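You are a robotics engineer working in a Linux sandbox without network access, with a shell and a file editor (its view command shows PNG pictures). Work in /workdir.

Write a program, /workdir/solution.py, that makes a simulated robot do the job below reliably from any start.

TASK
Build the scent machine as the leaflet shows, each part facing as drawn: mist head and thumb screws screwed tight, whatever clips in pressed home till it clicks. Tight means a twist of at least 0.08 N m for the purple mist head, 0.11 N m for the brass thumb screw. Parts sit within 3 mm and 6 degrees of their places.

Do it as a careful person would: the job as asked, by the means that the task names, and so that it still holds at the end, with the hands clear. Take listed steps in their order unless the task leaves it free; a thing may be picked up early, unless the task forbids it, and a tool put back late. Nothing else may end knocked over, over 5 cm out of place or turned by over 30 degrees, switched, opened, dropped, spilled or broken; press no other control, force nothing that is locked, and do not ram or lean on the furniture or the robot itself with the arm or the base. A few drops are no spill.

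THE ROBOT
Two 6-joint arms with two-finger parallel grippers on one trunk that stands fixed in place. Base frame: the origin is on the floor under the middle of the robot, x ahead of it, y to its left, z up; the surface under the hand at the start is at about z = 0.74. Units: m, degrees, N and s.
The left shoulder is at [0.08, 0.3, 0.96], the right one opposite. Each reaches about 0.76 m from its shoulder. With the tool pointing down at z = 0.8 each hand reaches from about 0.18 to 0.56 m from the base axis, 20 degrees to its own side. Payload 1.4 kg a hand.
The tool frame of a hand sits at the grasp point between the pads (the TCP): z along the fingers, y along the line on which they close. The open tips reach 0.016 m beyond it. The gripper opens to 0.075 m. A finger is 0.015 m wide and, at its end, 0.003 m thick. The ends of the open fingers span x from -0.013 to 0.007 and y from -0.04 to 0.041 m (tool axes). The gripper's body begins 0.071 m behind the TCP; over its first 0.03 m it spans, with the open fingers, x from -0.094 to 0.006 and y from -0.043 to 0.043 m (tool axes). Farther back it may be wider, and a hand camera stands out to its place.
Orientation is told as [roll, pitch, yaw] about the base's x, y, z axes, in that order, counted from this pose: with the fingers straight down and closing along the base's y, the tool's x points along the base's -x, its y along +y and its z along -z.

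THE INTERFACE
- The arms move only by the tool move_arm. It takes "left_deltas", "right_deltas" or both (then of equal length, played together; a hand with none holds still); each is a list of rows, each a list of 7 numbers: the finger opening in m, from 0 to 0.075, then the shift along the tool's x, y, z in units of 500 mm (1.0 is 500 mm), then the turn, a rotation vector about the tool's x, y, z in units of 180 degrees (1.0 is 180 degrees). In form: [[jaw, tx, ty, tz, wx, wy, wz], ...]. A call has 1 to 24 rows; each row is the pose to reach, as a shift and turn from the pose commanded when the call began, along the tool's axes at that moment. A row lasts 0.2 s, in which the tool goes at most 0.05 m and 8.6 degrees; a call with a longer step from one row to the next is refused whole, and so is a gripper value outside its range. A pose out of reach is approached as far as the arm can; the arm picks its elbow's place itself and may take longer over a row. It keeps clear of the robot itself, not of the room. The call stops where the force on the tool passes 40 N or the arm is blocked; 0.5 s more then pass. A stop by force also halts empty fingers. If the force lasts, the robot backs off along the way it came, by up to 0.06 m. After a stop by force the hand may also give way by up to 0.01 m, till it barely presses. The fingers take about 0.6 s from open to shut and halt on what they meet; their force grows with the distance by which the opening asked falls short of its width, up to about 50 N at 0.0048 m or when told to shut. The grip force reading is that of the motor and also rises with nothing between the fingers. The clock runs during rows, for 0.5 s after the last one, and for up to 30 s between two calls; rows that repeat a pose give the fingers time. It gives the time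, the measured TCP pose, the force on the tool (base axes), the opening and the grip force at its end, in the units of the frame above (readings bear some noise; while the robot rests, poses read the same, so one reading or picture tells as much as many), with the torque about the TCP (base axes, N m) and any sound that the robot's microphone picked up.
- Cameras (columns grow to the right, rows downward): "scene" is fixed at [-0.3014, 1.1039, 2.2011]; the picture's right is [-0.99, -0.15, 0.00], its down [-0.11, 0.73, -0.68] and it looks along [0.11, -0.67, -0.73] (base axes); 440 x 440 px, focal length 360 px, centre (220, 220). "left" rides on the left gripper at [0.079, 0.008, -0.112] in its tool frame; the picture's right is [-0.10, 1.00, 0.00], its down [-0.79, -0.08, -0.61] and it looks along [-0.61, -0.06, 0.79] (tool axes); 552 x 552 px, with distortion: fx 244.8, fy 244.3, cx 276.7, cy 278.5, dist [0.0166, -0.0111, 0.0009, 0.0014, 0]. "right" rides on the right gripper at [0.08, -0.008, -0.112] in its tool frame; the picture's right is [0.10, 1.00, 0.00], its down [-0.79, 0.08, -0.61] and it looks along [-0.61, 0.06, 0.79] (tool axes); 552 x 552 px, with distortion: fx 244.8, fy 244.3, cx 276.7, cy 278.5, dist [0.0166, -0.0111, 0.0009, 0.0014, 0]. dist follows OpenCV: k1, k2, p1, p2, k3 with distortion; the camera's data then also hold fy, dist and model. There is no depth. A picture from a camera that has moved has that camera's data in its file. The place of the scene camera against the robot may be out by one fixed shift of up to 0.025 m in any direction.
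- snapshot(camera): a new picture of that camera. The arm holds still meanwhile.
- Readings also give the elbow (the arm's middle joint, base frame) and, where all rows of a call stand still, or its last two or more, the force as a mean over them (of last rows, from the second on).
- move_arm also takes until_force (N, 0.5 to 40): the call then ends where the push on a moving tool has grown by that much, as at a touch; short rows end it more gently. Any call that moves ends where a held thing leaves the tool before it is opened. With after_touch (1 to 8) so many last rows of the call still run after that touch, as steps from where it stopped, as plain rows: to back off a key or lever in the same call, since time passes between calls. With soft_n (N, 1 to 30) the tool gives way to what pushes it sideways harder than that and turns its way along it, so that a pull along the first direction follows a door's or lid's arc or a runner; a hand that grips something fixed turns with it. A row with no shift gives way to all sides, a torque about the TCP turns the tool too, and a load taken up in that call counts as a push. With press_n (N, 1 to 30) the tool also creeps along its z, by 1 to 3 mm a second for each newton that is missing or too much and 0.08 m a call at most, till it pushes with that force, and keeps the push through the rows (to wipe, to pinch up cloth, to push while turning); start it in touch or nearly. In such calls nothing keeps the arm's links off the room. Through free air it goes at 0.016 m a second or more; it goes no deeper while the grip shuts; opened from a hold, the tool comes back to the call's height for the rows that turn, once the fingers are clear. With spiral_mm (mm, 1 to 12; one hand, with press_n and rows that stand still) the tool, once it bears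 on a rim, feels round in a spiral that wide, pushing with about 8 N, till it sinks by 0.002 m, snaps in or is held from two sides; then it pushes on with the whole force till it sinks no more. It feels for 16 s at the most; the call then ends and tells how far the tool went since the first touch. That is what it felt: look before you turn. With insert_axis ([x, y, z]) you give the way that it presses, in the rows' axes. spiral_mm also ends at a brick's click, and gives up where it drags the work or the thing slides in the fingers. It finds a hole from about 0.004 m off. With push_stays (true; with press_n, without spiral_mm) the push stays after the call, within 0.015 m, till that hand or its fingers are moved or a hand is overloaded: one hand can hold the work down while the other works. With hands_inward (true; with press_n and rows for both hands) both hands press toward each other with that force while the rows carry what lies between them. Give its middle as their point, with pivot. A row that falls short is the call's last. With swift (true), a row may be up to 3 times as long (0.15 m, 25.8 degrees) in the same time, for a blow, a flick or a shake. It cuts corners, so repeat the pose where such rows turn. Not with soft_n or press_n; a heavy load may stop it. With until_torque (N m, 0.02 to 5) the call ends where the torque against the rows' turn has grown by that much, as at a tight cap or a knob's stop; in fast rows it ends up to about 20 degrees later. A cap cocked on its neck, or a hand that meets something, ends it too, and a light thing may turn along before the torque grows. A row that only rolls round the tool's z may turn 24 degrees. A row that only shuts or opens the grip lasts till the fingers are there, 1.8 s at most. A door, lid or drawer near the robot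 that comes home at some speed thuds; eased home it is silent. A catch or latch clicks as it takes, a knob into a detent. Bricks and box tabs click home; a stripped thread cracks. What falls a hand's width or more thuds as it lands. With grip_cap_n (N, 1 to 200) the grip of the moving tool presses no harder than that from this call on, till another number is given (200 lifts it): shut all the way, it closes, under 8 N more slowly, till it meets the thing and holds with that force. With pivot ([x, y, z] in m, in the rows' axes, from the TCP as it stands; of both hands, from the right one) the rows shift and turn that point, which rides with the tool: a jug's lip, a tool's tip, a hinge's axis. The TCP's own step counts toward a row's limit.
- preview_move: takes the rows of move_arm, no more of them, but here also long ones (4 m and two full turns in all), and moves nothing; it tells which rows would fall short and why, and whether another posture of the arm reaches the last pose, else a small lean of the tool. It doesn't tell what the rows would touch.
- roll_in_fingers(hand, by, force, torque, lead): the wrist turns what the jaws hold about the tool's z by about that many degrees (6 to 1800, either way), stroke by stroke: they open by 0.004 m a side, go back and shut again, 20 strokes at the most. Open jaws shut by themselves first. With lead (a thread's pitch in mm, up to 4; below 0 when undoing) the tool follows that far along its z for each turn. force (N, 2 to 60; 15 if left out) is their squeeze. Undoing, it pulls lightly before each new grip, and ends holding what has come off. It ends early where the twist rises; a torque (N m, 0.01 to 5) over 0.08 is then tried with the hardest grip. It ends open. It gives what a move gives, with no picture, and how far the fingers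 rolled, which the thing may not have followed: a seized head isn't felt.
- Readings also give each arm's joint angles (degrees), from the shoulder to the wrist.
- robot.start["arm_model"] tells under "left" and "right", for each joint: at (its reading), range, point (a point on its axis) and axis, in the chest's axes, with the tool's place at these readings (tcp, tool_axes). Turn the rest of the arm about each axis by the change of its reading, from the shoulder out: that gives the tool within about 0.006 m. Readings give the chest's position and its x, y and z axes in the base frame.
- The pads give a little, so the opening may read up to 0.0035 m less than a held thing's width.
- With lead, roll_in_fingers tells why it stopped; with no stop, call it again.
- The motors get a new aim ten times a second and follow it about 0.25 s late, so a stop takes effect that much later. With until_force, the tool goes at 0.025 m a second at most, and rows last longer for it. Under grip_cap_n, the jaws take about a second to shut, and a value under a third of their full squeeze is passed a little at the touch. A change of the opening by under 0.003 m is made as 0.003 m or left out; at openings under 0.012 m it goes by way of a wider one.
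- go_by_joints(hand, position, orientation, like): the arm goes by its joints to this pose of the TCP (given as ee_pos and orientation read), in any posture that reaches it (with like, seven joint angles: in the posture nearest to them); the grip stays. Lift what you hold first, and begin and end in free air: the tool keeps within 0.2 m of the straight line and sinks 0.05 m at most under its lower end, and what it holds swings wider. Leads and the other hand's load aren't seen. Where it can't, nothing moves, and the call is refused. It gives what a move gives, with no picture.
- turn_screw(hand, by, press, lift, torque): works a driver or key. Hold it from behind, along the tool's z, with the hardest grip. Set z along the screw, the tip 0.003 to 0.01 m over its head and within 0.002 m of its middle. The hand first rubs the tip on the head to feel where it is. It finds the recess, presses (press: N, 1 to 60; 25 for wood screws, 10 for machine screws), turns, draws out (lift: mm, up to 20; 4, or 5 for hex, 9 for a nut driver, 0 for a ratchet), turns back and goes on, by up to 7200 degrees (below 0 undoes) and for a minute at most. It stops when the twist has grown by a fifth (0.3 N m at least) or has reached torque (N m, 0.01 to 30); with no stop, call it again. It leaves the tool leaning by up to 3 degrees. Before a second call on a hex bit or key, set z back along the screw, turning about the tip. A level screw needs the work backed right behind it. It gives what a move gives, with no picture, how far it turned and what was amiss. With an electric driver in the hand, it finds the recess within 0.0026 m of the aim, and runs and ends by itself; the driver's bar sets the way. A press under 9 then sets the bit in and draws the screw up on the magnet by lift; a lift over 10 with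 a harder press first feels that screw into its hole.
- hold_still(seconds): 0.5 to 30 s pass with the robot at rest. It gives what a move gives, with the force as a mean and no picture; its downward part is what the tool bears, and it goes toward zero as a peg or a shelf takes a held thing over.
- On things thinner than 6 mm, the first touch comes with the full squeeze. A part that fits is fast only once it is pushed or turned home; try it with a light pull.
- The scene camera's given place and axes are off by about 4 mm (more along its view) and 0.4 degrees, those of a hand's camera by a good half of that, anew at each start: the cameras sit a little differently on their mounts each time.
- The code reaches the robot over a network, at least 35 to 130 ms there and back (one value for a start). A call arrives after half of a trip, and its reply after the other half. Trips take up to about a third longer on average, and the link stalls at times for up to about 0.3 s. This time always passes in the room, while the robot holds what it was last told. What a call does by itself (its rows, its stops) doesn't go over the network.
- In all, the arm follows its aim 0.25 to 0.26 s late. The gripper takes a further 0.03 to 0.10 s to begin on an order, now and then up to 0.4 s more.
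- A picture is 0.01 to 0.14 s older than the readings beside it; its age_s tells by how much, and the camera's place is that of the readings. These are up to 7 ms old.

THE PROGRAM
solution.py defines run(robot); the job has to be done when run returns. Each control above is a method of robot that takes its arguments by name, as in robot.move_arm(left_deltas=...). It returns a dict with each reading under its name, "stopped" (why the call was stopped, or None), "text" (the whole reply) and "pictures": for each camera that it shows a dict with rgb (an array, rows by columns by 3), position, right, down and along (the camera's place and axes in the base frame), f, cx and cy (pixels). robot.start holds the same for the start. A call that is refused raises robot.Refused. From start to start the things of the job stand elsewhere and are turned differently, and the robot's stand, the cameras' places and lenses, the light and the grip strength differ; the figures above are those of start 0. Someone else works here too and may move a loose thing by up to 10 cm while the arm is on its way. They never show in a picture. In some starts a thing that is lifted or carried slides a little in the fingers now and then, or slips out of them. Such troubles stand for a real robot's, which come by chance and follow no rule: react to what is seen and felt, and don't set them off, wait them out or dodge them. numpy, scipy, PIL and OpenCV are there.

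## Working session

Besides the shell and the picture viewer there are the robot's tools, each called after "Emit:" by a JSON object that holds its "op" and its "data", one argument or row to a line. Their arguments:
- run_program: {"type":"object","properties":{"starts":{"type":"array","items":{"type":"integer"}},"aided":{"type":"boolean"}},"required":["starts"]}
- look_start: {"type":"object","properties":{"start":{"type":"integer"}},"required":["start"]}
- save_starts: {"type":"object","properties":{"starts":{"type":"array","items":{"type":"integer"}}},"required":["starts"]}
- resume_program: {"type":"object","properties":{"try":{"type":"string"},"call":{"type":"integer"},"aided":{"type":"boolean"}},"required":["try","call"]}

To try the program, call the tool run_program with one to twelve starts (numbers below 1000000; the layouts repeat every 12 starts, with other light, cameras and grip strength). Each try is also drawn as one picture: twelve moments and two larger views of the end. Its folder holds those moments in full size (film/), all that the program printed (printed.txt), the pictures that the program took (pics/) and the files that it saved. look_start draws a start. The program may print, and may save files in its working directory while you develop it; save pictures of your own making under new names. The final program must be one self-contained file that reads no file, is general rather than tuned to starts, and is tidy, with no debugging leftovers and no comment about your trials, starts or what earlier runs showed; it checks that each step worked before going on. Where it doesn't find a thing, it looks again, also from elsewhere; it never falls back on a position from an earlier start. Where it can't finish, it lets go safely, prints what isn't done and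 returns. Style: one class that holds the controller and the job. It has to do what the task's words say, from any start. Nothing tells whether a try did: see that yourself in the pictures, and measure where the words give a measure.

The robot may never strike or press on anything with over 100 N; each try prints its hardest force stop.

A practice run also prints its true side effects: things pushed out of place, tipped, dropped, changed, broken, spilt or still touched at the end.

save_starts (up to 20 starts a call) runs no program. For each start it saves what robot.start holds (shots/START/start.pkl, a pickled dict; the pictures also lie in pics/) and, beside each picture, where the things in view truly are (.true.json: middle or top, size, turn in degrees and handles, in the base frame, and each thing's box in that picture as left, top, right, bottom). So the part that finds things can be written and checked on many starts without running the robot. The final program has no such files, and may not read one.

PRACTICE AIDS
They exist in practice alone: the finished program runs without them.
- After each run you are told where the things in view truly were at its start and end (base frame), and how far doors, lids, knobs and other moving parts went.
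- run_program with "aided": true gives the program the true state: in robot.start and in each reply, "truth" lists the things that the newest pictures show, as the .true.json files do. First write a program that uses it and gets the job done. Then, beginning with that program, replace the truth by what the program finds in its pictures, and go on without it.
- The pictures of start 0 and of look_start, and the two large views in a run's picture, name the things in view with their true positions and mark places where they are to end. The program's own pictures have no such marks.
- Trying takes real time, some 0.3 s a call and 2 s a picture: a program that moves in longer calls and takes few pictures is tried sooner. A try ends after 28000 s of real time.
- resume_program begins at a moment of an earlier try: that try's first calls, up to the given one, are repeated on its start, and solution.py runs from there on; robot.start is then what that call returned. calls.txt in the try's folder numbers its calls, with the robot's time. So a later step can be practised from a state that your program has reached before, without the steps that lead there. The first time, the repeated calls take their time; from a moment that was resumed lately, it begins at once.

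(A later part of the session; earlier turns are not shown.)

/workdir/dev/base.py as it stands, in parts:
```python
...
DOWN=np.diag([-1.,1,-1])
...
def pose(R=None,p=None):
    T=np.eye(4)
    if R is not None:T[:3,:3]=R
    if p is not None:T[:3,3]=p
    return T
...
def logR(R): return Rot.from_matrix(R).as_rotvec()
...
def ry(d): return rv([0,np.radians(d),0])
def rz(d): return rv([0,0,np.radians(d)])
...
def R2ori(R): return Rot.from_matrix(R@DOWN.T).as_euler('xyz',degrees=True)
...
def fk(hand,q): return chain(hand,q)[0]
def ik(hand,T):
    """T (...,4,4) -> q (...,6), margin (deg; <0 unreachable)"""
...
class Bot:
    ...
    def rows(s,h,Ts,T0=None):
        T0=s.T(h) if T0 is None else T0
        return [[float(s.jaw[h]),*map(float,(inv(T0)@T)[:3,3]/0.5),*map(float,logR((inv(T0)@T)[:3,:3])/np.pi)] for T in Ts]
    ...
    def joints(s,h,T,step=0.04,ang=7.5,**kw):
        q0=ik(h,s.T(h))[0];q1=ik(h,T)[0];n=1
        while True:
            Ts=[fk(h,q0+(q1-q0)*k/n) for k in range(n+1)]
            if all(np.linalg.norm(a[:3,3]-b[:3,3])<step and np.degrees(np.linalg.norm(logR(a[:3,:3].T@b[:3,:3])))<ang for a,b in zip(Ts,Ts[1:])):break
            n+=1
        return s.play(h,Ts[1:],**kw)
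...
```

View /workdir/pics/m.png

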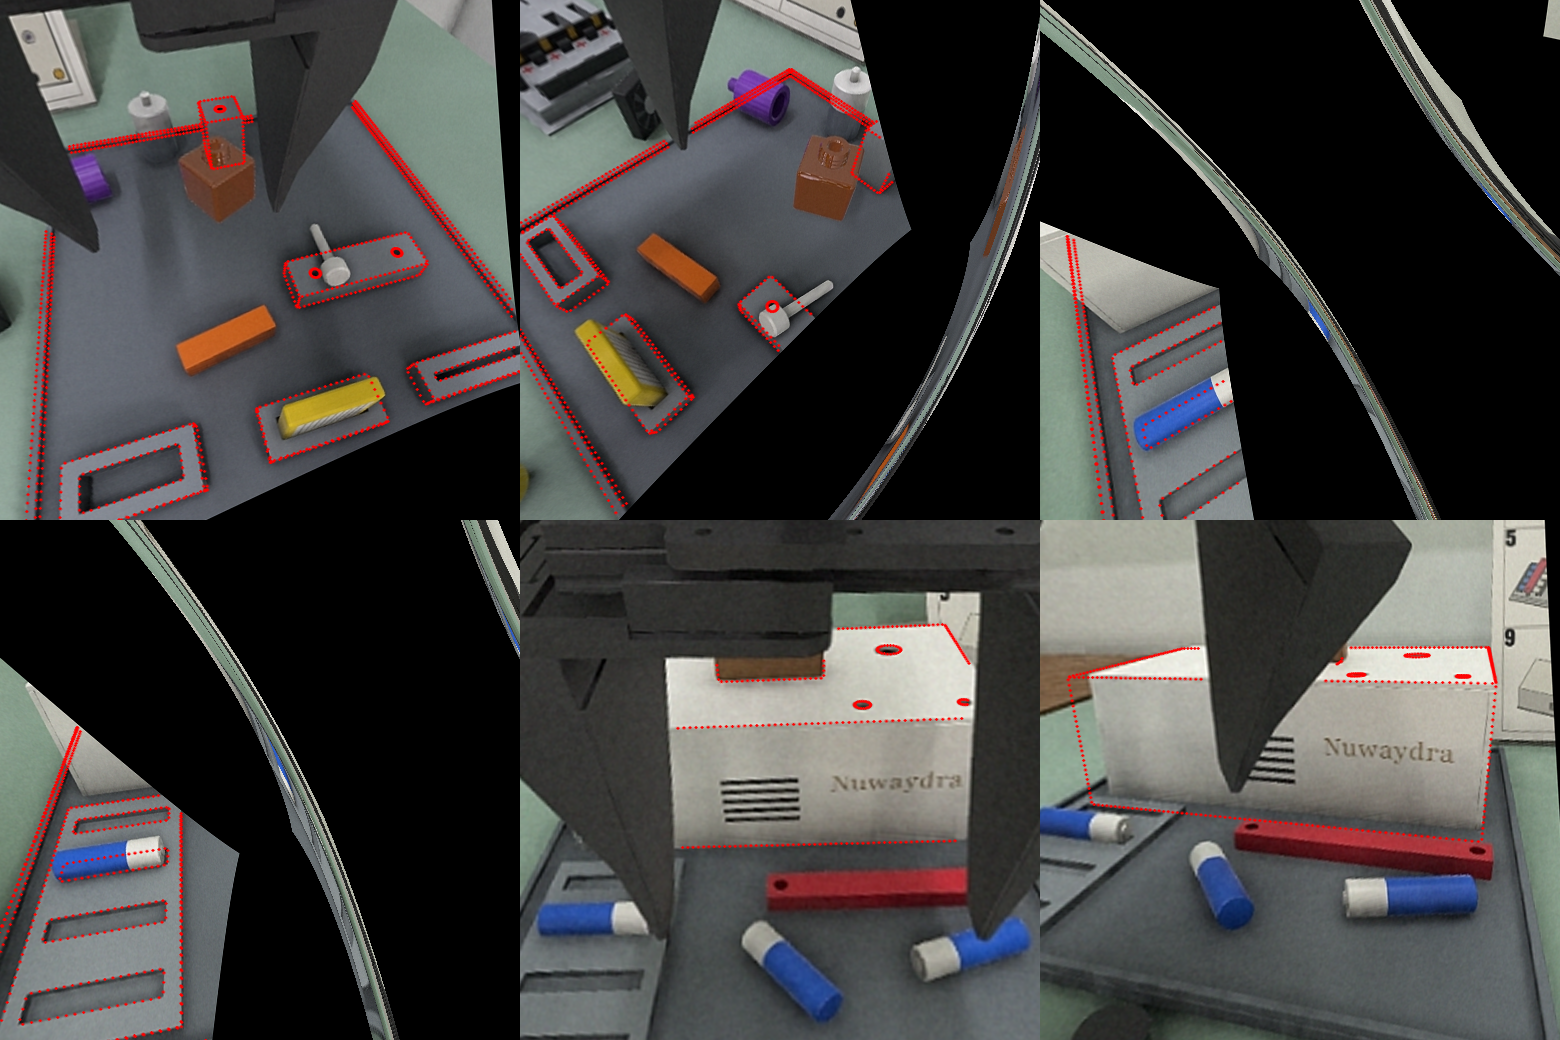

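```bash
cd /workdir
cat > solution.py <<'EOF'
import sys; sys.path.insert(0,'/workdir/dev')
from base import *
def run(robot):
    b=Bot(robot);log=open('log.txt','w');h='right';rng=np.random.default_rng(0)
    for T in (pose(rz(20)@DOWN,[.42,-.15,.88]),pose(rz(60)@ry(-15)@DOWN,[.45,-.0,.88])):
      b.joints(h,T)
      b.r=robot.go_by_joints(hand=h,position=list(T[:3,3]),orientation=list(R2ori(T[:3,:3])))
      cmd=[T.copy()]
      def go(Ts,**kw):
        b.r=robot.move_arm(right_deltas=b.rows(h,Ts,cmd[0]),**kw);cmd[0]=Ts[-1]
        return np.r_[(b.T(h)-Ts[-1])[:3,3]*1e3,np.degrees(logR(b.T(h)[:3,:3]@Ts[-1][:3,:3].T))]
      def sh(d): return pose(p=np.array(d)*1e-3)@T
      def rep(name,E): E=np.array(E);print(name,'mean',E.mean(0).round(2),'sd',E.std(0).round(2),file=log)
      print('hold',[go([T]*4).round(1).tolist() for k in range(4)],file=log)
      for name in('plain','wait','down','slowdown','dither','jdither'):
        E=[]
        for k in range(8):
            d=rng.normal(size=3);d*=15/np.linalg.norm(d);go([sh(d)])
            if name=='plain':E.append(go([T]))
            if name=='wait':E.append(go([T]*12))
            if name=='down':E.append(go([sh([0,0,20]),sh([0,0,20]),sh([0,0,10]),T]))
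            if name=='slowdown':E.append(go([sh([0,0,20])]+[sh([0,0,z]) for z in np.linspace(20,0,16)]))
            if name=='dither':E.append(go([sh(np.array([.6,.5,.7])*a) for a in(10,10,-8,-8,6,6,-5,-5,4,4,-3,-3,2,2,-1,-1,0)]))
            if name=='jdither':
                q=ik(h,T)[0];E.append(go([fk(h,q+np.radians([.6,.8,-.8,1,1,1])*a) for a in(1.2,1.2,-1,-1,.8,.8,-.65,-.65,.5,.5,-.35,-.35,.2,.2,-.1,-.1,0)]))
        rep(name,E)
EOF
```

```text
(no output)
```

Emit:
{"op": "run_program", "data": {
  "starts": [0,5]
}}

```text
start 0: the program ran to its end; ended at 375 s after 204 calls; force stops 0; side effects: none; picture: runs/009_start0/film.png
truly, at the start (base frame, m): scent machine chassis middle [0.51, -0.123, 0.784], turned 97.0 degrees; black fan middle [0.524, -0.287, 0.76], turned 25.0 degrees; yellow air filter middle [0.412, -0.449, 0.768], turned -90.0 degrees; air pump middle [0.628, -0.402, 0.771], turned -40.0 degrees; square oil bottle middle [0.567, -0.437, 0.769], turned 28.0 degrees; white suction tube middle [0.493, -0.483, 0.763], turned -118.0 degrees; white cover middle [0.572, 0.185, 0.794], turned -90.0 degrees; blue cell middle [0.343, 0.3, 0.747], turned -69.0 degrees; blue cell middle [0.42, 0.18, 0.753], turned 40.0 degrees; blue cell middle [0.448, 0.268, 0.756], turned -90.0 degrees; blue cell middle [0.428, 0.103, 0.753], turned 107.0 degrees; red cell strap middle [0.467, 0.13, 0.751], turned 0.0 degrees; green circuit card middle [0.361, -0.555, 0.746], turned -77.0 degrees; orange air bridge middle [0.46, -0.416, 0.753], turned 100.0 degrees; purple mist head middle [0.592, -0.338, 0.761], turned -168.0 degrees; brass thumb screw middle [0.344, -0.45, 0.752], turned 67.0 degrees
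truly, at the end (base frame, m): scent machine chassis middle [0.51, -0.123, 0.784], turned 97.0 degrees; black fan middle [0.524, -0.287, 0.76], turned 25.0 degrees; white cover middle [0.572, 0.185, 0.794], turned -90.0 degrees; blue cell middle [0.343, 0.3, 0.747], turned -69.0 degrees; blue cell middle [0.42, 0.18, 0.753], turned 40.0 degrees; blue cell middle [0.448, 0.268, 0.756], turned -90.0 degrees; blue cell middle [0.428, 0.103, 0.753], turned 107.0 degrees; red cell strap middle [0.467, 0.13, 0.751], turned 0.0 degrees; purple mist head middle [0.592, -0.338, 0.761], turned -168.0 degrees; silver nozzle middle [0.405, 0.333, 0.749], turned 165.0 degrees; black timer wheel middle [0.34, 0.176, 0.747], turned 90.0 degrees; machine parts board middle [0.503, 0.185, 0.745], turned -90.0 degrees; scent machine leaflet middle [0.793, -0.136, 0.873], turned -84.0 degrees

start 5: the program ran to its end; ended at 378 s after 204 calls; force stops 0; side effects: none; picture: runs/009_start5/film.png
truly, at the start (base frame, m): scent machine chassis middle [0.604, -0.113, 0.784], turned -119.0 degrees; black fan middle [0.563, -0.44, 0.766], turned -47.0 degrees; yellow air filter middle [0.44, -0.427, 0.768], turned -90.0 degrees; air pump middle [0.712, -0.397, 0.765], turned -30.0 degrees; square oil bottle middle [0.556, -0.516, 0.769], turned -12.0 degrees; white suction tube middle [0.604, -0.409, 0.769], turned -67.0 degrees; white cover middle [0.622, 0.185, 0.794], turned -90.0 degrees; blue cell middle [0.519, 0.247, 0.758], turned 119.0 degrees; blue cell middle [0.4, 0.329, 0.747], turned 175.0 degrees; blue cell middle [0.46, 0.046, 0.754], turned -84.0 degrees; blue cell middle [0.393, 0.175, 0.752], turned -153.0 degrees; red cell strap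 middle [0.517, 0.13, 0.751], turned 0.0 degrees; green circuit card middle [0.524, -0.383, 0.75], turned 167.0 degrees; orange air bridge middle [0.55, -0.343, 0.753], turned -5.0 degrees; purple mist head middle [0.41, -0.239, 0.755], turned 88.0 degrees; brass thumb screw middle [0.624, -0.474, 0.758], turned -48.0 degrees
truly, at the end (base frame, m): scent machine chassis middle [0.604, -0.113, 0.784], turned -119.0 degrees; air pump middle [0.712, -0.397, 0.765], turned -30.0 degrees; white cover middle [0.622, 0.185, 0.794], turned -90.0 degrees; blue cell middle [0.519, 0.247, 0.758], turned 119.0 degrees; blue cell middle [0.4, 0.329, 0.747], turned 175.0 degrees; blue cell middle [0.46, 0.046, 0.754], turned -84.0 degrees; blue cell middle [0.393, 0.175, 0.752], turned -153.0 degrees; red cell strap middle [0.517, 0.13, 0.751], turned 0.0 degrees; green circuit card middle [0.524, -0.383, 0.75], turned 167.0 degrees; purple mist head middle [0.41, -0.239, 0.755], turned 88.0 degrees; silver nozzle middle [0.392, 0.094, 0.749], turned 103.0 degrees; black timer wheel middle [0.478, 0.18, 0.753], turned 76.0 degrees; machine parts board middle [0.553, 0.185, 0.745], turned -90.0 degrees; scent machine leaflet middle [0.868, -0.065, 0.873], turned -80.0 degrees
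```

```bash
cd /workdir; cat runs/009_start*/log.txt | tr -s ' '
```

```text
hold [[-2.2, 1.0, 1.3, 0.1, 0.1, 0.2], [-2.2, 1.0, 1.3, 0.1, 0.1, 0.2], [-2.1, 1.0, 1.3, 0.1, 0.1, 0.2], [-2.1, 1.0, 1.3, 0.1, 0.1, 0.2]]
plain mean [-0.17 1.01 -0.36 0.15 -0.01 0.09] sd [1.17 1.15 2.08 0.22 0.49 0.06]
wait mean [-1.07 0.24 -0.84 0.06 0.21 0.04] sd [0.81 0.88 2.43 0.2 0.45 0.05]
down mean [-0.02 0.99 3.44 0.3 -0.28 0.03] sd [0.65 1.49 1.22 0.05 0.06 0.04]
slowdown mean [-0.3 0.34 2.49 0.18 -0.19 0.06] sd [0.57 0.83 0.8 0.03 0.09 0.1 ]
dither mean [-0.66 0.2 -0.85 0.07 0.09 0.01] sd [0.65 0.39 0.84 0.03 0.09 0.03]
jdither mean [ 0.15 -0.24 -0.04 -0.03 -0.05 -0.01] sd [0.58 0.23 0.98 0.09 0.11 0.09]
hold [[1.0, -0.8, 2.7, -0.0, -0.4, -0.5], [1.0, -0.8, 2.6, -0.0, -0.4, -0.5], [0.9, -0.8, 2.6, -0.0, -0.4, -0.5], [0.9, -0.8, 2.5, 0.0, -0.4, -0.5]]
plain mean [ 0.07 0.2 0.25 -0.04 -0.34 -0.15] sd [0.83 1.38 3.1 0.26 0.26 0.04]
wait mean [-0.3 -1.52 -2.13 -0.22 0.09 -0.11] sd [1.31 0.77 4.13 0.4 0.43 0.06]
down mean [-0.59 -0.2 -0.18 -0.02 0.04 -0.11] sd [0.39 1.34 2.67 0.19 0.22 0.07]
slowdown mean [-0.13 -0.29 2.15 0.11 -0.22 -0.11] sd [0.64 0.61 1.66 0.15 0.18 0.07]
dither mean [-0.36 -0.36 -0.6 -0.05 -0.06 -0.12] sd [0.64 1.13 1.21 0.13 0.14 0.07]
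jdither mean [-0.04 -0.31 -0.25 0.01 0.04 -0.08] sd [0.78 0.61 1.28 0.14 0.14 0.08]
hold [[-0.2, 0.2, 0.8, 0.3, -0.1, 0.0], [-0.2, 0.3, 0.8, 0.3, -0.1, 0.0], [-0.1, 0.3, 0.8, 0.3, -0.1, 0.0], [-0.1, 0.3, 0.8, 0.3, -0.1, 0.0]]
plain mean [-0.07 -0.49 -0.3 0.16 0.1 -0.09] sd [0.62 0.86 2.63 0.21 0.5 0.03]
wait mean [-0.55 -0.15 -1.27 0.08 0.37 -0.1 ] sd [1. 0.6 2.43 0.18 0.5 0.05]
down mean [-0.24 1.05 2.94 0.26 -0.14 -0.09] sd [0.79 0.7 1.13 0.06 0.15 0.08]
slowdown mean [ 0.15 0.66 2.98 0.27 -0.15 -0.05] sd [0.39 0.32 0.79 0.03 0.09 0.05]
dither mean [-0.7 -0.05 -1.05 0.07 0.22 -0.03] sd [0.45 0.34 0.57 0.06 0.05 0.07]
jdither mean [ 0.1 0.45 0.21 0.02 -0.05 -0. ] sd [0.65 0.65 0.86 0.08 0.12 0.13]
hold [[0.7, 0.5, 2.5, 0.3, -0.3, -0.1], [0.7, 0.5, 2.4, 0.3, -0.3, -0.1], [0.7, 0.5, 2.4, 0.3, -0.3, -0.1], [0.6, 0.5, 2.4, 0.2, -0.2, -0.1]]
plain mean [-0.34 0.11 0.39 0.07 -0.05 -0.05] sd [0.99 1.47 3.46 0.26 0.3 0.08]
wait mean [-0.03 -0.78 -1.43 -0.11 0.15 -0.09] sd [1.8 0.75 4.4 0.44 0.53 0.05]
down mean [-0.13 -0.56 -0.94 -0.11 0.23 -0.05] sd [0.92 1.22 3.05 0.25 0.3 0.03]
slowdown mean [-0.45 -0.35 0.24 -0.12 0.1 -0.06] sd [0.9 0.89 2.25 0.15 0.19 0.05]
dither mean [-0.85 -0.68 -2.49 -0.18 0.23 -0.07] sd [0.8 0.55 1.44 0.1 0.14 0.02]
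jdither mean [ 0.15 -0.19 0.07 0.04 -0.02 0.01] sd [0.22 0.35 1.24 0.11 0.09 0.14]
```

```bash
cd /workdir; ls -la . dev runs
```

```text
.:
total 36
drwxr-xr-x  7 agent agent 4096 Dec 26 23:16 .
drwxr-xr-x 22 root  root  4096 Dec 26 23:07 ..
drwxr-xr-x  3 agent agent 4096 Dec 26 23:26 dev
drwxr-xr-x  2 agent agent 4096 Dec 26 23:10 pics
drwxr-xr-x 14 agent agent 4096 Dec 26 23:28 runs
drwxr-xr-x 14 agent agent 4096 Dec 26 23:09 shots
-rw-r--r--  1 agent agent 1622 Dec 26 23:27 solution.py
drwxr-xr-x  3 agent agent 4096 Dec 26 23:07 start0

dev:
total 498584
drwxr-xr-x 3 agent agent      4096 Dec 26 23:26 .
drwxr-xr-x 7 agent agent      4096 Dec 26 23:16 ..
drwxr-xr-x 2 agent agent      4096 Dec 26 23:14 __pycache__
-rw-r--r-- 1 agent agent      6166 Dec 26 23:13 base.py
-rw-r--r-- 1 agent agent      1311 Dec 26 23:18 calib0.py
-rw-r--r-- 1 agent agent 188448371 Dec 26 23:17 ch0.pkl
-rw-r--r-- 1 agent agent 161009727 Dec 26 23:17 ch1.pkl
-rw-r--r-- 1 agent agent 161006435 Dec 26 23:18 ch2.pkl
-rw-r--r-- 1 agent agent      7207 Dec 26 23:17 eng.py
-rw-r--r-- 1 agent agent      2198 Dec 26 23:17 fitch.py
-rw-r--r-- 1 agent agent       901 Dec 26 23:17 fitch2.py
-rw-r--r-- 1 agent agent       503 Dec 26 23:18 fitch3.py
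-rw-r--r-- 1 agent agent      2432 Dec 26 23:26 fittray.py
-rw-r--r-- 1 agent agent       811 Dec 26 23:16 geo0.py
-rw-r--r-- 1 agent agent      1581 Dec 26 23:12 kin0.py
-rw-r--r-- 1 agent agent      1099 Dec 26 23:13 leaf.py
-rw-r--r-- 1 agent agent       603 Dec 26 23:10 mont.py
-rw-r--r-- 1 agent agent       488 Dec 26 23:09 show_truth.py
-rw-r--r-- 1 agent agent       446 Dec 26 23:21 vw.py

runs:
total 56
drwxr-xr-x 14 agent agent 4096 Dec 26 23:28 .
drwxr-xr-x  7 agent agent 4096 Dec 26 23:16 ..
drwxr-xr-x  3 agent agent 4096 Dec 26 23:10 002_start1
drwxr-xr-x  4 agent agent 4096 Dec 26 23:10 003_start0
drwxr-xr-x  4 agent agent 4096 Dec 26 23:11 004_start0
drwxr-xr-x  4 agent agent 4096 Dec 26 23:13 005_start0
drwxr-xr-x  4 agent agent 4096 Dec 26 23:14 006_start0
drwxr-xr-x  4 agent agent 4096 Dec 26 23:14 006_start8
drwxr-xr-x  4 agent agent 4096 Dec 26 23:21 007_start0
drwxr-xr-x  4 agent agent 4096 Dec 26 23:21 007_start2
drwxr-xr-x  4 agent agent 4096 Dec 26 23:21 007_start3
drwxr-xr-x  4 agent agent 4096 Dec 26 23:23 008_start0
drwxr-xr-x  4 agent agent 4096 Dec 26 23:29 009_start0
drwxr-xr-x  4 agent agent 4096 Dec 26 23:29 009_start5
```

```bash
cd /workdir; cat dev/base.py; cat dev/geo0.py; cat dev/eng.py
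```

```text
import numpy as np, cv2, time, pickle
from scipy.spatial.transform import Rotation as Rot
np.set_printoptions(precision=4,suppress=True,linewidth=170)
DOWN=np.diag([-1.,1,-1])
SIDE={'left':1.0,'right':-1.0}
QLO=np.radians([-148,-88,2,-88,2,-118.]);QHI=np.radians([173,118,175,88,178,118.])
def pose(R=None,p=None):
    T=np.eye(4)
    if R is not None:T[:3,:3]=R
    if p is not None:T[:3,3]=p
    return T
def inv(T):
    return pose(T[:3,:3].T,-T[:3,:3].T@T[:3,3])
def rv(v): return cv2.Rodrigues(np.asarray(v,float))[0]
def logR(R): return Rot.from_matrix(R).as_rotvec()
def rx(d): return rv([np.radians(d),0,0])
def ry(d): return rv([0,np.radians(d),0])
def rz(d): return rv([0,0,np.radians(d)])
def ori2R(o): return Rot.from_euler('xyz',o,degrees=True).as_matrix()@DOWN
def R2ori(R): return Rot.from_matrix(R@DOWN.T).as_euler('xyz',degrees=True)
def chain(hand,q):
    s=SIDE[hand]
    R=rv([0,0,-s*q[0]]);p=np.array([0.06,0.3*s,0.96]);P=[p];A=[np.array([0,0,-s])]
    p=p+R@[0.02,0,0];P.append(p);A.append(R[:,1])
    R=R@rv([0,q[1],0]);p=p+R@[0,0,0.264];P.append(p);A.append(R[:,1])
    R=R@rv([0,q[2]-np.pi/2,0]);p=p+R@[0.245,0,0.06];P.append(p);A.append(R[:,1])
    R=R@rv([0,q[3]-np.pi/2,0]);p=p+R@[0,0,-0.074];P.append(p);A.append(s*R[:,0])
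    R=R@rv([s*(q[4]-np.pi/2),0,0]);P.append(p);A.append(s*R[:,2])
    R=R@rv([0,0,s*q[5]])@DOWN
    return pose(R,p+R@[0.044,0,0.1663]),np.array(P),np.array(A)
def fk(hand,q): return chain(hand,q)[0]
def ik(hand,T):
    """T (...,4,4) -> q (...,6), margin (deg; <0 unreachable)"""
    s=SIDE[hand];R=T[...,:3,:3]
    W=T[...,:3,3]-R@np.array([0.044,0,0.1663])-[0.06,0.3*s,0.96]
    a=np.arctan2(W[...,1],W[...,0]);c,n=np.cos(a),np.sin(a)
    def loc(v): return v[...,0]*c+v[...,1]*n,-v[...,0]*n+v[...,1]*c,v[...,2]
    zf,zl,zu=loc(R[...,2]);
    roll=np.arcsin(np.clip(zl,-1,1));pit=np.arctan2(-zf,-zu)
    xf,xl,xu=loc(-R[...,0]);cp,sp=np.cos(pit),np.sin(pit)
    x1=xf*cp-xu*sp;z1=xf*sp+xu*cp;y2=xl*np.cos(roll)+z1*np.sin(roll)
    q6=s*np.arctan2(y2,x1)
    r=np.hypot(W[...,0],W[...,1])-0.02+0.074*sp;h=W[...,2]+0.074*cp
    L1,L2=0.264,np.hypot(0.245,0.06);d=np.hypot(r,h)
    ce=(d*d-L1*L1-L2*L2)/(2*L1*L2);e=np.arccos(np.clip(ce,-1,1))
    q2=np.arctan2(r,h)-np.arctan2(L2*np.sin(e),L1+L2*np.cos(e))
    q3=e+np.arctan2(0.06,0.245)
    q4=pit+np.pi-q2-q3
    q=np.stack([-s*a,q2,q3,q4,np.pi/2+s*roll,q6],-1)
    m=np.degrees(np.minimum(q-QLO,QHI-q).min(-1))
    return q,np.minimum(m,(L1+L2-d)*1000)
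class Bot:
    def __init__(s,robot):
        s.robot=robot;s.r=robot.start;s.jaw={h:robot.start[h+'_gripper_width'] for h in SIDE};s.jaw={h:min(v,0.075) for h,v in s.jaw.items()}
        s.shots=[];s.truth=robot.start.get('truth')
    def T(s,h): return pose(ori2R(s.r[h+'_orientation']),s.r[h+'_ee_pos'])
    def q(s,h): return np.radians(np.delete(s.r[h+'_joint angles'],2))
    def rows(s,h,Ts,T0=None):
        T0=s.T(h) if T0 is None else T0
        return [[float(s.jaw[h]),*map(float,(inv(T0)@T)[:3,3]/0.5),*map(float,logR((inv(T0)@T)[:3,:3])/np.pi)] for T in Ts]
    def play(s,h,Ts,**kw):
        T0=s.T(h)
        for i in range(0,len(Ts),24):
            s.r=s.robot.move_arm(**{h+'_deltas':s.rows(h,Ts[i:i+24],T0)},**kw)
            if s.r['stopped']: print('STOP',s.r['stopped']);return False
            T0=Ts[i:i+24][-1]
        return True
    def line(s,h,T,step=0.04,ang=7.5,**kw):
        T0=s.T(h);w=logR(T0[:3,:3].T@T[:3,:3]);d=T[:3,3]-T0[:3,3]
        n=int(max(np.linalg.norm(d)/step,np.degrees(np.linalg.norm(w))/ang))+1
        return s.play(h,[pose(T0[:3,:3]@rv(w*k/n),T0[:3,3]+d*k/n) for k in range(1,n+1)],**kw)
    def joints(s,h,T,step=0.04,ang=7.5,**kw):
        q0=ik(h,s.T(h))[0];q1=ik(h,T)[0];n=1
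        while True:
            Ts=[fk(h,q0+(q1-q0)*k/n) for k in range(n+1)]
            if all(np.linalg.norm(a[:3,3]-b[:3,3])<step and np.degrees(np.linalg.norm(logR(a[:3,:3].T@b[:3,:3])))<ang for a,b in zip(Ts,Ts[1:])):break
            n+=1
        return s.play(h,Ts[1:],**kw)
    def grip(s,h,w,**kw):
        s.jaw[h]=w;s.r=s.robot.move_arm(**{h+'_deltas':[[w,0,0,0,0,0,0]]},**kw)
    def snap(s,h,tag=''):
        r=s.robot.snapshot(camera=h);p=dict(r['pictures'][h]);p.update(hand=h,tag=tag,truth=r.get('truth'))
        if h in SIDE:p.update(T=s.T(h),q=s.q(h),w=s.r[h+'_gripper_width'],force=s.r[h+'_force'])
        s.shots.append(p);return p
    def save(s): pickle.dump(s.shots,open('shots.pkl','wb'))
if __name__=='__main__':
    for h in SIDE:
        q=np.random.uniform(QLO*0.3+[0,0,.5,0,.5,0],QHI*.6);print(q,ik(h,fk(h,q)))
    print(fk('right',np.radians([28.2,47.1,50.5,8.0,107.0,4.5])),ori2R([-0.5,-75.1,11.1]))
    print(fk('left',np.radians([-12.4, 6.6, 96.9, 76.7, 90.5, -12.3])),ori2R([0.4,0.3,0.1]))
CAM={'left':np.array([0.079,0.008,-0.112]),'right':np.array([0.08,-0.008,-0.111])}
def views(h,P,az,el,D,off=-8,minz=0.80,spins=(0,20,-20,45,-45,70,-70,90,-90,120,-120,150,-150,180)):
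    """camera at distance D from P, at azimuth az (deg, direction from P to camera), elevation el"""
    d=-rz(az)@ry(-el)@[1.,0,0];best=None
    for sp in spins:
        R=rz(az+180)@ry(-(90-el))@DOWN@rz(sp)@ry(-off)
        T=pose(R,P-d*D-R@CAM[h]);m=ik(h,T)[1]
        low=min((T@[x,y,z,1])[2] for x,y,z in[(0,.04,.016),(0,-.04,.016),(-.094,.05,-.07),(-.094,-.05,-.07),(.1,0,-.11)])
        if m>5 and low>minz: return T
def proj(p,X):
    X=np.asarray(X,float)
    Rc=np.array([p['right'],p['down'],p['along']]);K=np.array([[p['f'],0,p['cx']],[0,p['fy'],p['cy']],[0,0,1]])
    return cv2.projectPoints(((X-p['position'])@Rc.T).reshape(-1,3),np.zeros(3),np.zeros(3),K,np.array(p['dist']))[0].reshape(X.shape[:-1]+(2,))
def zoom(p,P,half,n=400):
    P=np.asarray(P,float);d=P-p['position'];d/=np.linalg.norm(d);r=np.cross(d,[0,0,1.]);r/=np.linalg.norm(r);u=np.cross(r,d)
    a,b=np.meshgrid(np.linspace(-half,half,n),np.linspace(half,-half,n))
    m=proj(p,P+a[...,None]*r+b[...,None]*u).astype('f4')
    return cv2.remap(p['rgb'][...,::-1].copy(),m[...,0],m[...,1],cv2.INTER_CUBIC)
def tile(ims,cols):
    ims=list(ims)
    while len(ims)%cols: ims.append(np.zeros_like(ims[0]))
    return np.vstack([np.hstack(ims[i:i+cols]) for i in range(0,len(ims),cols)])
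# offline measuring tools: parametric wire models + bundle adjustment
from base import *
from scipy.optimize import least_squares
from scipy.ndimage import map_coordinates
def camT(p): 
    R=np.array([p['right'],p['down'],p['along']]).T
    return pose(Rot.from_matrix(R).as_matrix(),p['position'])
def pr(p,Xc):
    x=Xc[...,0]/Xc[...,2];y=Xc[...,1]/Xc[...,2];k1,k2,p1,p2,_=p['dist'];r=x*x+y*y;g=1+k1*r+k2*r*r
    return np.stack([p['f']*(x*g+2*p1*x*y+p2*(r+2*x*x))+p['cx'],p['fy']*(y*g+p1*(r+2*y*y)+2*p2*x*y)+p['cy']],-1)
def ap(T,X): return X@T[:3,:3].T+T[:3,3]
def rect(p,Tco,z,xr,yr,res):
    X,Y=np.meshgrid(np.arange(xr[0],xr[1],res),np.arange(yr[1],yr[0],-res))
    m=pr(p,ap(Tco,np.stack([X,Y,0*X+z],-1))).astype('f4')
    return cv2.remap(p['rgb'][...,::-1].copy(),m[...,0],m[...,1],cv2.INTER_CUBIC)
from geo0 import *
MM=1e-3
def box(c,s,col=0):
    V=np.array([[x,y,z] for z in(-.5,.5) for x,y in((-.5,-.5),(.5,-.5),(.5,.5),(-.5,.5))])*s+c
    return dict(V=V*MM,n=4,col=col)
def cyl(x,y,z0,z1,d0,d1=None,col=0,n=24,axis='z',ph=0.5):
    d1=d0 if d1 is None else d1;a=(np.arange(n)+ph)*2*np.pi/n;k=1+(1/np.cos(np.pi/n)-1)*0.67*(n>8)
    V=np.array([[x+k*d/2*np.cos(t),y+k*d/2*np.sin(t),z] for z,d in((z0,d0),(z1,d1)) for t in a])
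    if axis=='x':V=V[:,[2,0,1]]
    if axis=='y':V=V[:,[1,2,0]]
    return dict(V=V*MM,n=n,col=col)
def top(pc): return dict(pc,mark=1)
def bot(pc): return dict(pc,mark=-1)
class Shape:
    def __init__(s,pieces,step=2.0,counts=None):
        P=[];Tn=[];N1=[];N2=[];sh=[];own=[];N=[];D=[];st=[];s.counts=[];ci=0
        for k,pc in enumerate(pieces):
            V,n=pc['V'],pc['n'];i=np.arange(n);j=(i+1)%n
            side=np.cross(V[j]-V[i],V[i+n]-V[i]);up=np.cross(V[1]-V[0],V[2]-V[1])
            side/=np.linalg.norm(side,axis=1)[:,None];up/=np.linalg.norm(up)
            if pc.get('mark'):
                o=n if pc['mark']>0 else 0;u=up*pc['mark']
                E=[(V[a+o],V[b+o],u,u,True) for a,b in zip(i,j)]
            else:
                st.append(len(N));N+=[*side,up,-up];D+=[*(side*V[:n]).sum(1),up@V[n],-up@V[0]]
                E=[(V[a],V[b],side[a],-up,True) for a,b in zip(i,j)]+[(V[a+n],V[b+n],side[a],up,True) for a,b in zip(i,j)]+[(V[b],V[b+n],side[a],side[b],n<=8) for a,b in zip(i,j)]
            for a,b,n1,n2,sp in E:
                L=np.linalg.norm(b-a);m=max(1,int(round(L/step/MM))) if counts is None else counts[ci];ci+=1;s.counts.append(m)
                t=(np.arange(m)+.5)/m
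                P.append(a+t[:,None]*(b-a));Tn.append(np.tile((b-a)/L,(m,1)));N1.append(np.tile(n1,(m,1)));N2.append(np.tile(n2,(m,1)));sh+=[sp]*m;own+=[k]*m
        s.P,s.Tn,s.N1,s.N2=map(np.vstack,(P,Tn,N1,N2));s.sharp=np.array(sh);s.own=np.array(own);s.N=np.array(N);s.D=np.array(D);s.st=np.array(st);s.pieces=pieces
    def blocks(s,P,c):
        d=c-P;L=np.linalg.norm(d,axis=1);d=d/L[:,None]
        num=s.D-1e-4-P@s.N.T;den=d@s.N.T;den[np.abs(den)<1e-9]=1e-9;t=num/den
        lo=np.maximum.reduceat(np.where(den<0,t,0),s.st,axis=1);hi=np.minimum.reduceat(np.where(den>0,t,9),s.st,axis=1)
        return (hi>lo+1e-5).any(1)
    def seen(s,c):
        v=c-s.P;f1=(v*s.N1).sum(1)>0;f2=(v*s.N2).sum(1)>0
        i=np.flatnonzero((f1!=f2)|(f1&s.sharp))
        return i[~s.blocks(s.P[i],c)]
def samples(p,shape,Tco,mask=None):
    i=shape.seen(inv(Tco)[:3,3]);X=ap(Tco,shape.P[i]);u=pr(p,X);t=pr(p,X+shape.Tn[i]@Tco[:3,:3].T*1e-4)-u
    t/=np.linalg.norm(t,axis=1)[:,None]+1e-12;ok=(u>3).all(1)&(u<548).all(1)&(X[:,2]>0.02)&(np.abs(X[:,:2]).max(1)<1.5*X[:,2])
    if mask is not None:
        k=np.clip(u,0,551).astype(int);ok&=mask[k[:,1],k[:,0]]==0
    return i[ok],u[ok],np.c_[-t[ok,1],t[ok,0]]
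def grad(p,u,n,R,h=0.5):
    if 'im' not in p:p['im']=cv2.GaussianBlur(p['rgb'].astype('f4'),(0,0),0.6)
    s=np.arange(-R-h*2,R+h*2.1,h);t=np.c_[n[:,1],-n[:,0]];pf=0
    for o in(-1,0,1):
        m=(u[:,None]+s[None,:,None]*n[:,None]+o*t[:,None]).astype('f4');pf=pf+cv2.remap(p['im'],m[...,0],m[...,1],cv2.INTER_CUBIC)/3
    g=np.linalg.norm(pf[:,2:]-pf[:,:-2],axis=2)/(2*h)
    return s[1:-1],g
def match(p,u,n,R,gmin=5):
    s,g=grad(p,u,n,R);pk=(g[:,1:-1]>=g[:,:-2])&(g[:,1:-1]>g[:,2:])
    sc=np.where(pk,np.sqrt(g[:,1:-1])*np.exp(-.5*(s[1:-1]/(R*.7))**2),0);k=sc.argmax(1)+1;r=np.arange(len(u))
    a,b,c=g[r,k-1],g[r,k],g[r,k+1];d=s[k]+.5*(a-c)/np.minimum(a-2*b+c,-1e-6)*(s[1]-s[0])
    return d,np.where(sc.max(1)>0,np.clip((b-gmin)/20,0,1),0)
def dpose(x): return pose(rv(x[3:]),x[:3])
def refine(p,shape,Tco,Rs=(6,4,3,2,1.5,1.5),mask=None):
    for R in Rs:
        i,u,n=samples(p,shape,Tco,mask);d,w=match(p,u,n,R);tg=u+d[:,None]*n
        f=lambda x:((pr(p,ap(Tco@dpose(x*.01),shape.P[i]))-tg)*n).sum(1)*np.sqrt(w)
        x=least_squares(f,np.zeros(6),loss='cauchy',f_scale=R/4,max_nfev=6).x;Tco=Tco@dpose(x*.01)
    return Tco,np.mean(w*(np.abs(d)<0.7))
def coarse(p,shape,Tco,mask=None,rng=30):
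    g=cv2.GaussianBlur(p['rgb'].astype('f4'),(0,0),1.0);gx=cv2.Sobel(g,-1,1,0)/8;gy=cv2.Sobel(g,-1,0,1)/8
    G=[cv2.GaussianBlur(np.minimum(np.linalg.norm(gx*np.cos(a)+gy*np.sin(a),axis=2),14),(0,0),1) for a in np.arange(8)*np.pi/8]
    G=np.array(G);G-=G.mean(0)*.7;best=(-1,);sh=np.mgrid[-rng:rng+1:2,-rng:rng+1:2].reshape(2,-1).T
    for yaw in(-6,-3,0,3,6):
      for sc in(.96,1,1.04):
        T=Tco@pose(rz(yaw));T[:3,3]*=sc;i,u,n=samples(p,shape,T,mask);u,n=u[::3],n[::3]
        b=np.round(np.arctan2(n[:,1],n[:,0])/np.pi*8).astype(int)%8;k=np.clip(np.round(u[None]+sh[:,None]),0,551).astype(int)
        S=G[b[None],k[...,1],k[...,0]].mean(1)
        if S.max()>best[0]:best=(S.max(),T,sh[S.argmax()],ap(T,shape.P[i]).mean(0))
    _,T,d,X=best;J=np.array([(pr(p,X+np.cross(e,X)*1e-4)-pr(p,X))*1e4 for e in np.eye(3)]).T
    return pose(rv(np.linalg.pinv(J)@d))@T
def overlay(p,items,P=None,half=0.1,n=600,mask=None):
    """items: (shape,Tco); P: point in the camera frame"""
    d=P/np.linalg.norm(P);r=np.cross(d,camT(p)[2,:3]);r/=np.linalg.norm(r);up=np.cross(r,d)
    a,b=np.meshgrid(np.linspace(-half,half,n),np.linspace(half,-half,n))
    m=pr(p,P+a[...,None]*r+b[...,None]*up).astype('f4');im=cv2.remap(p['rgb'][...,::-1].copy(),m[...,0],m[...,1],cv2.INTER_CUBIC)
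    for shape,T in items:
        i,_,_=samples(p,shape,T,mask);X=ap(T,shape.P[i]);X=X*(np.linalg.norm(P)/(X@d))[:,None]-P
        for x,y in zip(X@r,X@up):cv2.circle(im,(int((x/half+1)/2*(n-1)*16),int((1-y/half)/2*(n-1)*16)),14,(0,0,255),-1,cv2.LINE_AA,4)
    return im
def bundle(build,par,free,obs,rounds=(2.5,2,1.5,1.2),step=2.0,sig=1.0):
    """obs: list of [p,Tco,mask]; refines poses and named parameters (mm)"""
    for R in rounds:
        S=Shape(build(par),step);dP=[]
        for k in free:dP.append((Shape(build(dict(par,**{k:par[k]+.1})),counts=S.counts).P-S.P)/.1)
        dP=np.array(dP);nf=len(free);M=[]
        for p,T,mask in obs:
            i,u,n=samples(p,S,T,mask);d,w=match(p,u,n,R);X=ap(T,S.P[i]);J3=np.stack([((pr(p,X+T[:3,a]*1e-5)-u)*n).sum(1)*1e5 for a in range(3)],1)
            M.append((np.c_[J3,np.cross(S.P[i],J3)],np.einsum('kij,ij->ik',dP[:,i],J3),d,w))
        x=np.zeros(nf);xs=[np.zeros(6)]*len(obs)
        for it in range(6):
            H=np.eye(nf)*sig;g=-x*sig;keep=[]
            for (A,B,d,w),xi in zip(M,xs):
                r=d-A@xi-B@x;W=w/(1+(r/(R/4))**2);Hi=np.linalg.inv(A.T@(A*W[:,None])+np.eye(6)*1e2);C=A.T@(B*W[:,None]);gi=A.T@(W*r)
                H+=B.T@(B*W[:,None])-C.T@Hi@C;g+=B.T@(W*r)-C.T@Hi@gi;keep.append((Hi,C,gi))
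            dx=np.linalg.solve(H,g);x+=dx;xs=[xi+Hi@(gi-C@dx) for xi,(Hi,C,gi) in zip(xs,keep)]
        for k,v in zip(free,x):par[k]+=v
        for o,xi in zip(obs,xs):o[1]=o[1]@dpose(xi)
    sd=np.sqrt(np.diag(np.linalg.inv(H)))*.3
    print(' '.join('%s=%.2f(%.2f)'%(k,par[k],e) for k,e in zip(free,sd)));print('med res',np.median(np.abs(np.concatenate([m[2][m[3]>.3] for m in M]))))
def gripmask(shots):
    med=np.median([p['rgb'].mean(2) for p in shots],0);hi=np.percentile([p['rgb'].mean(2) for p in shots],85,axis=0)
    return cv2.dilate((hi<85).astype('u1'),np.ones((7,7)))
```

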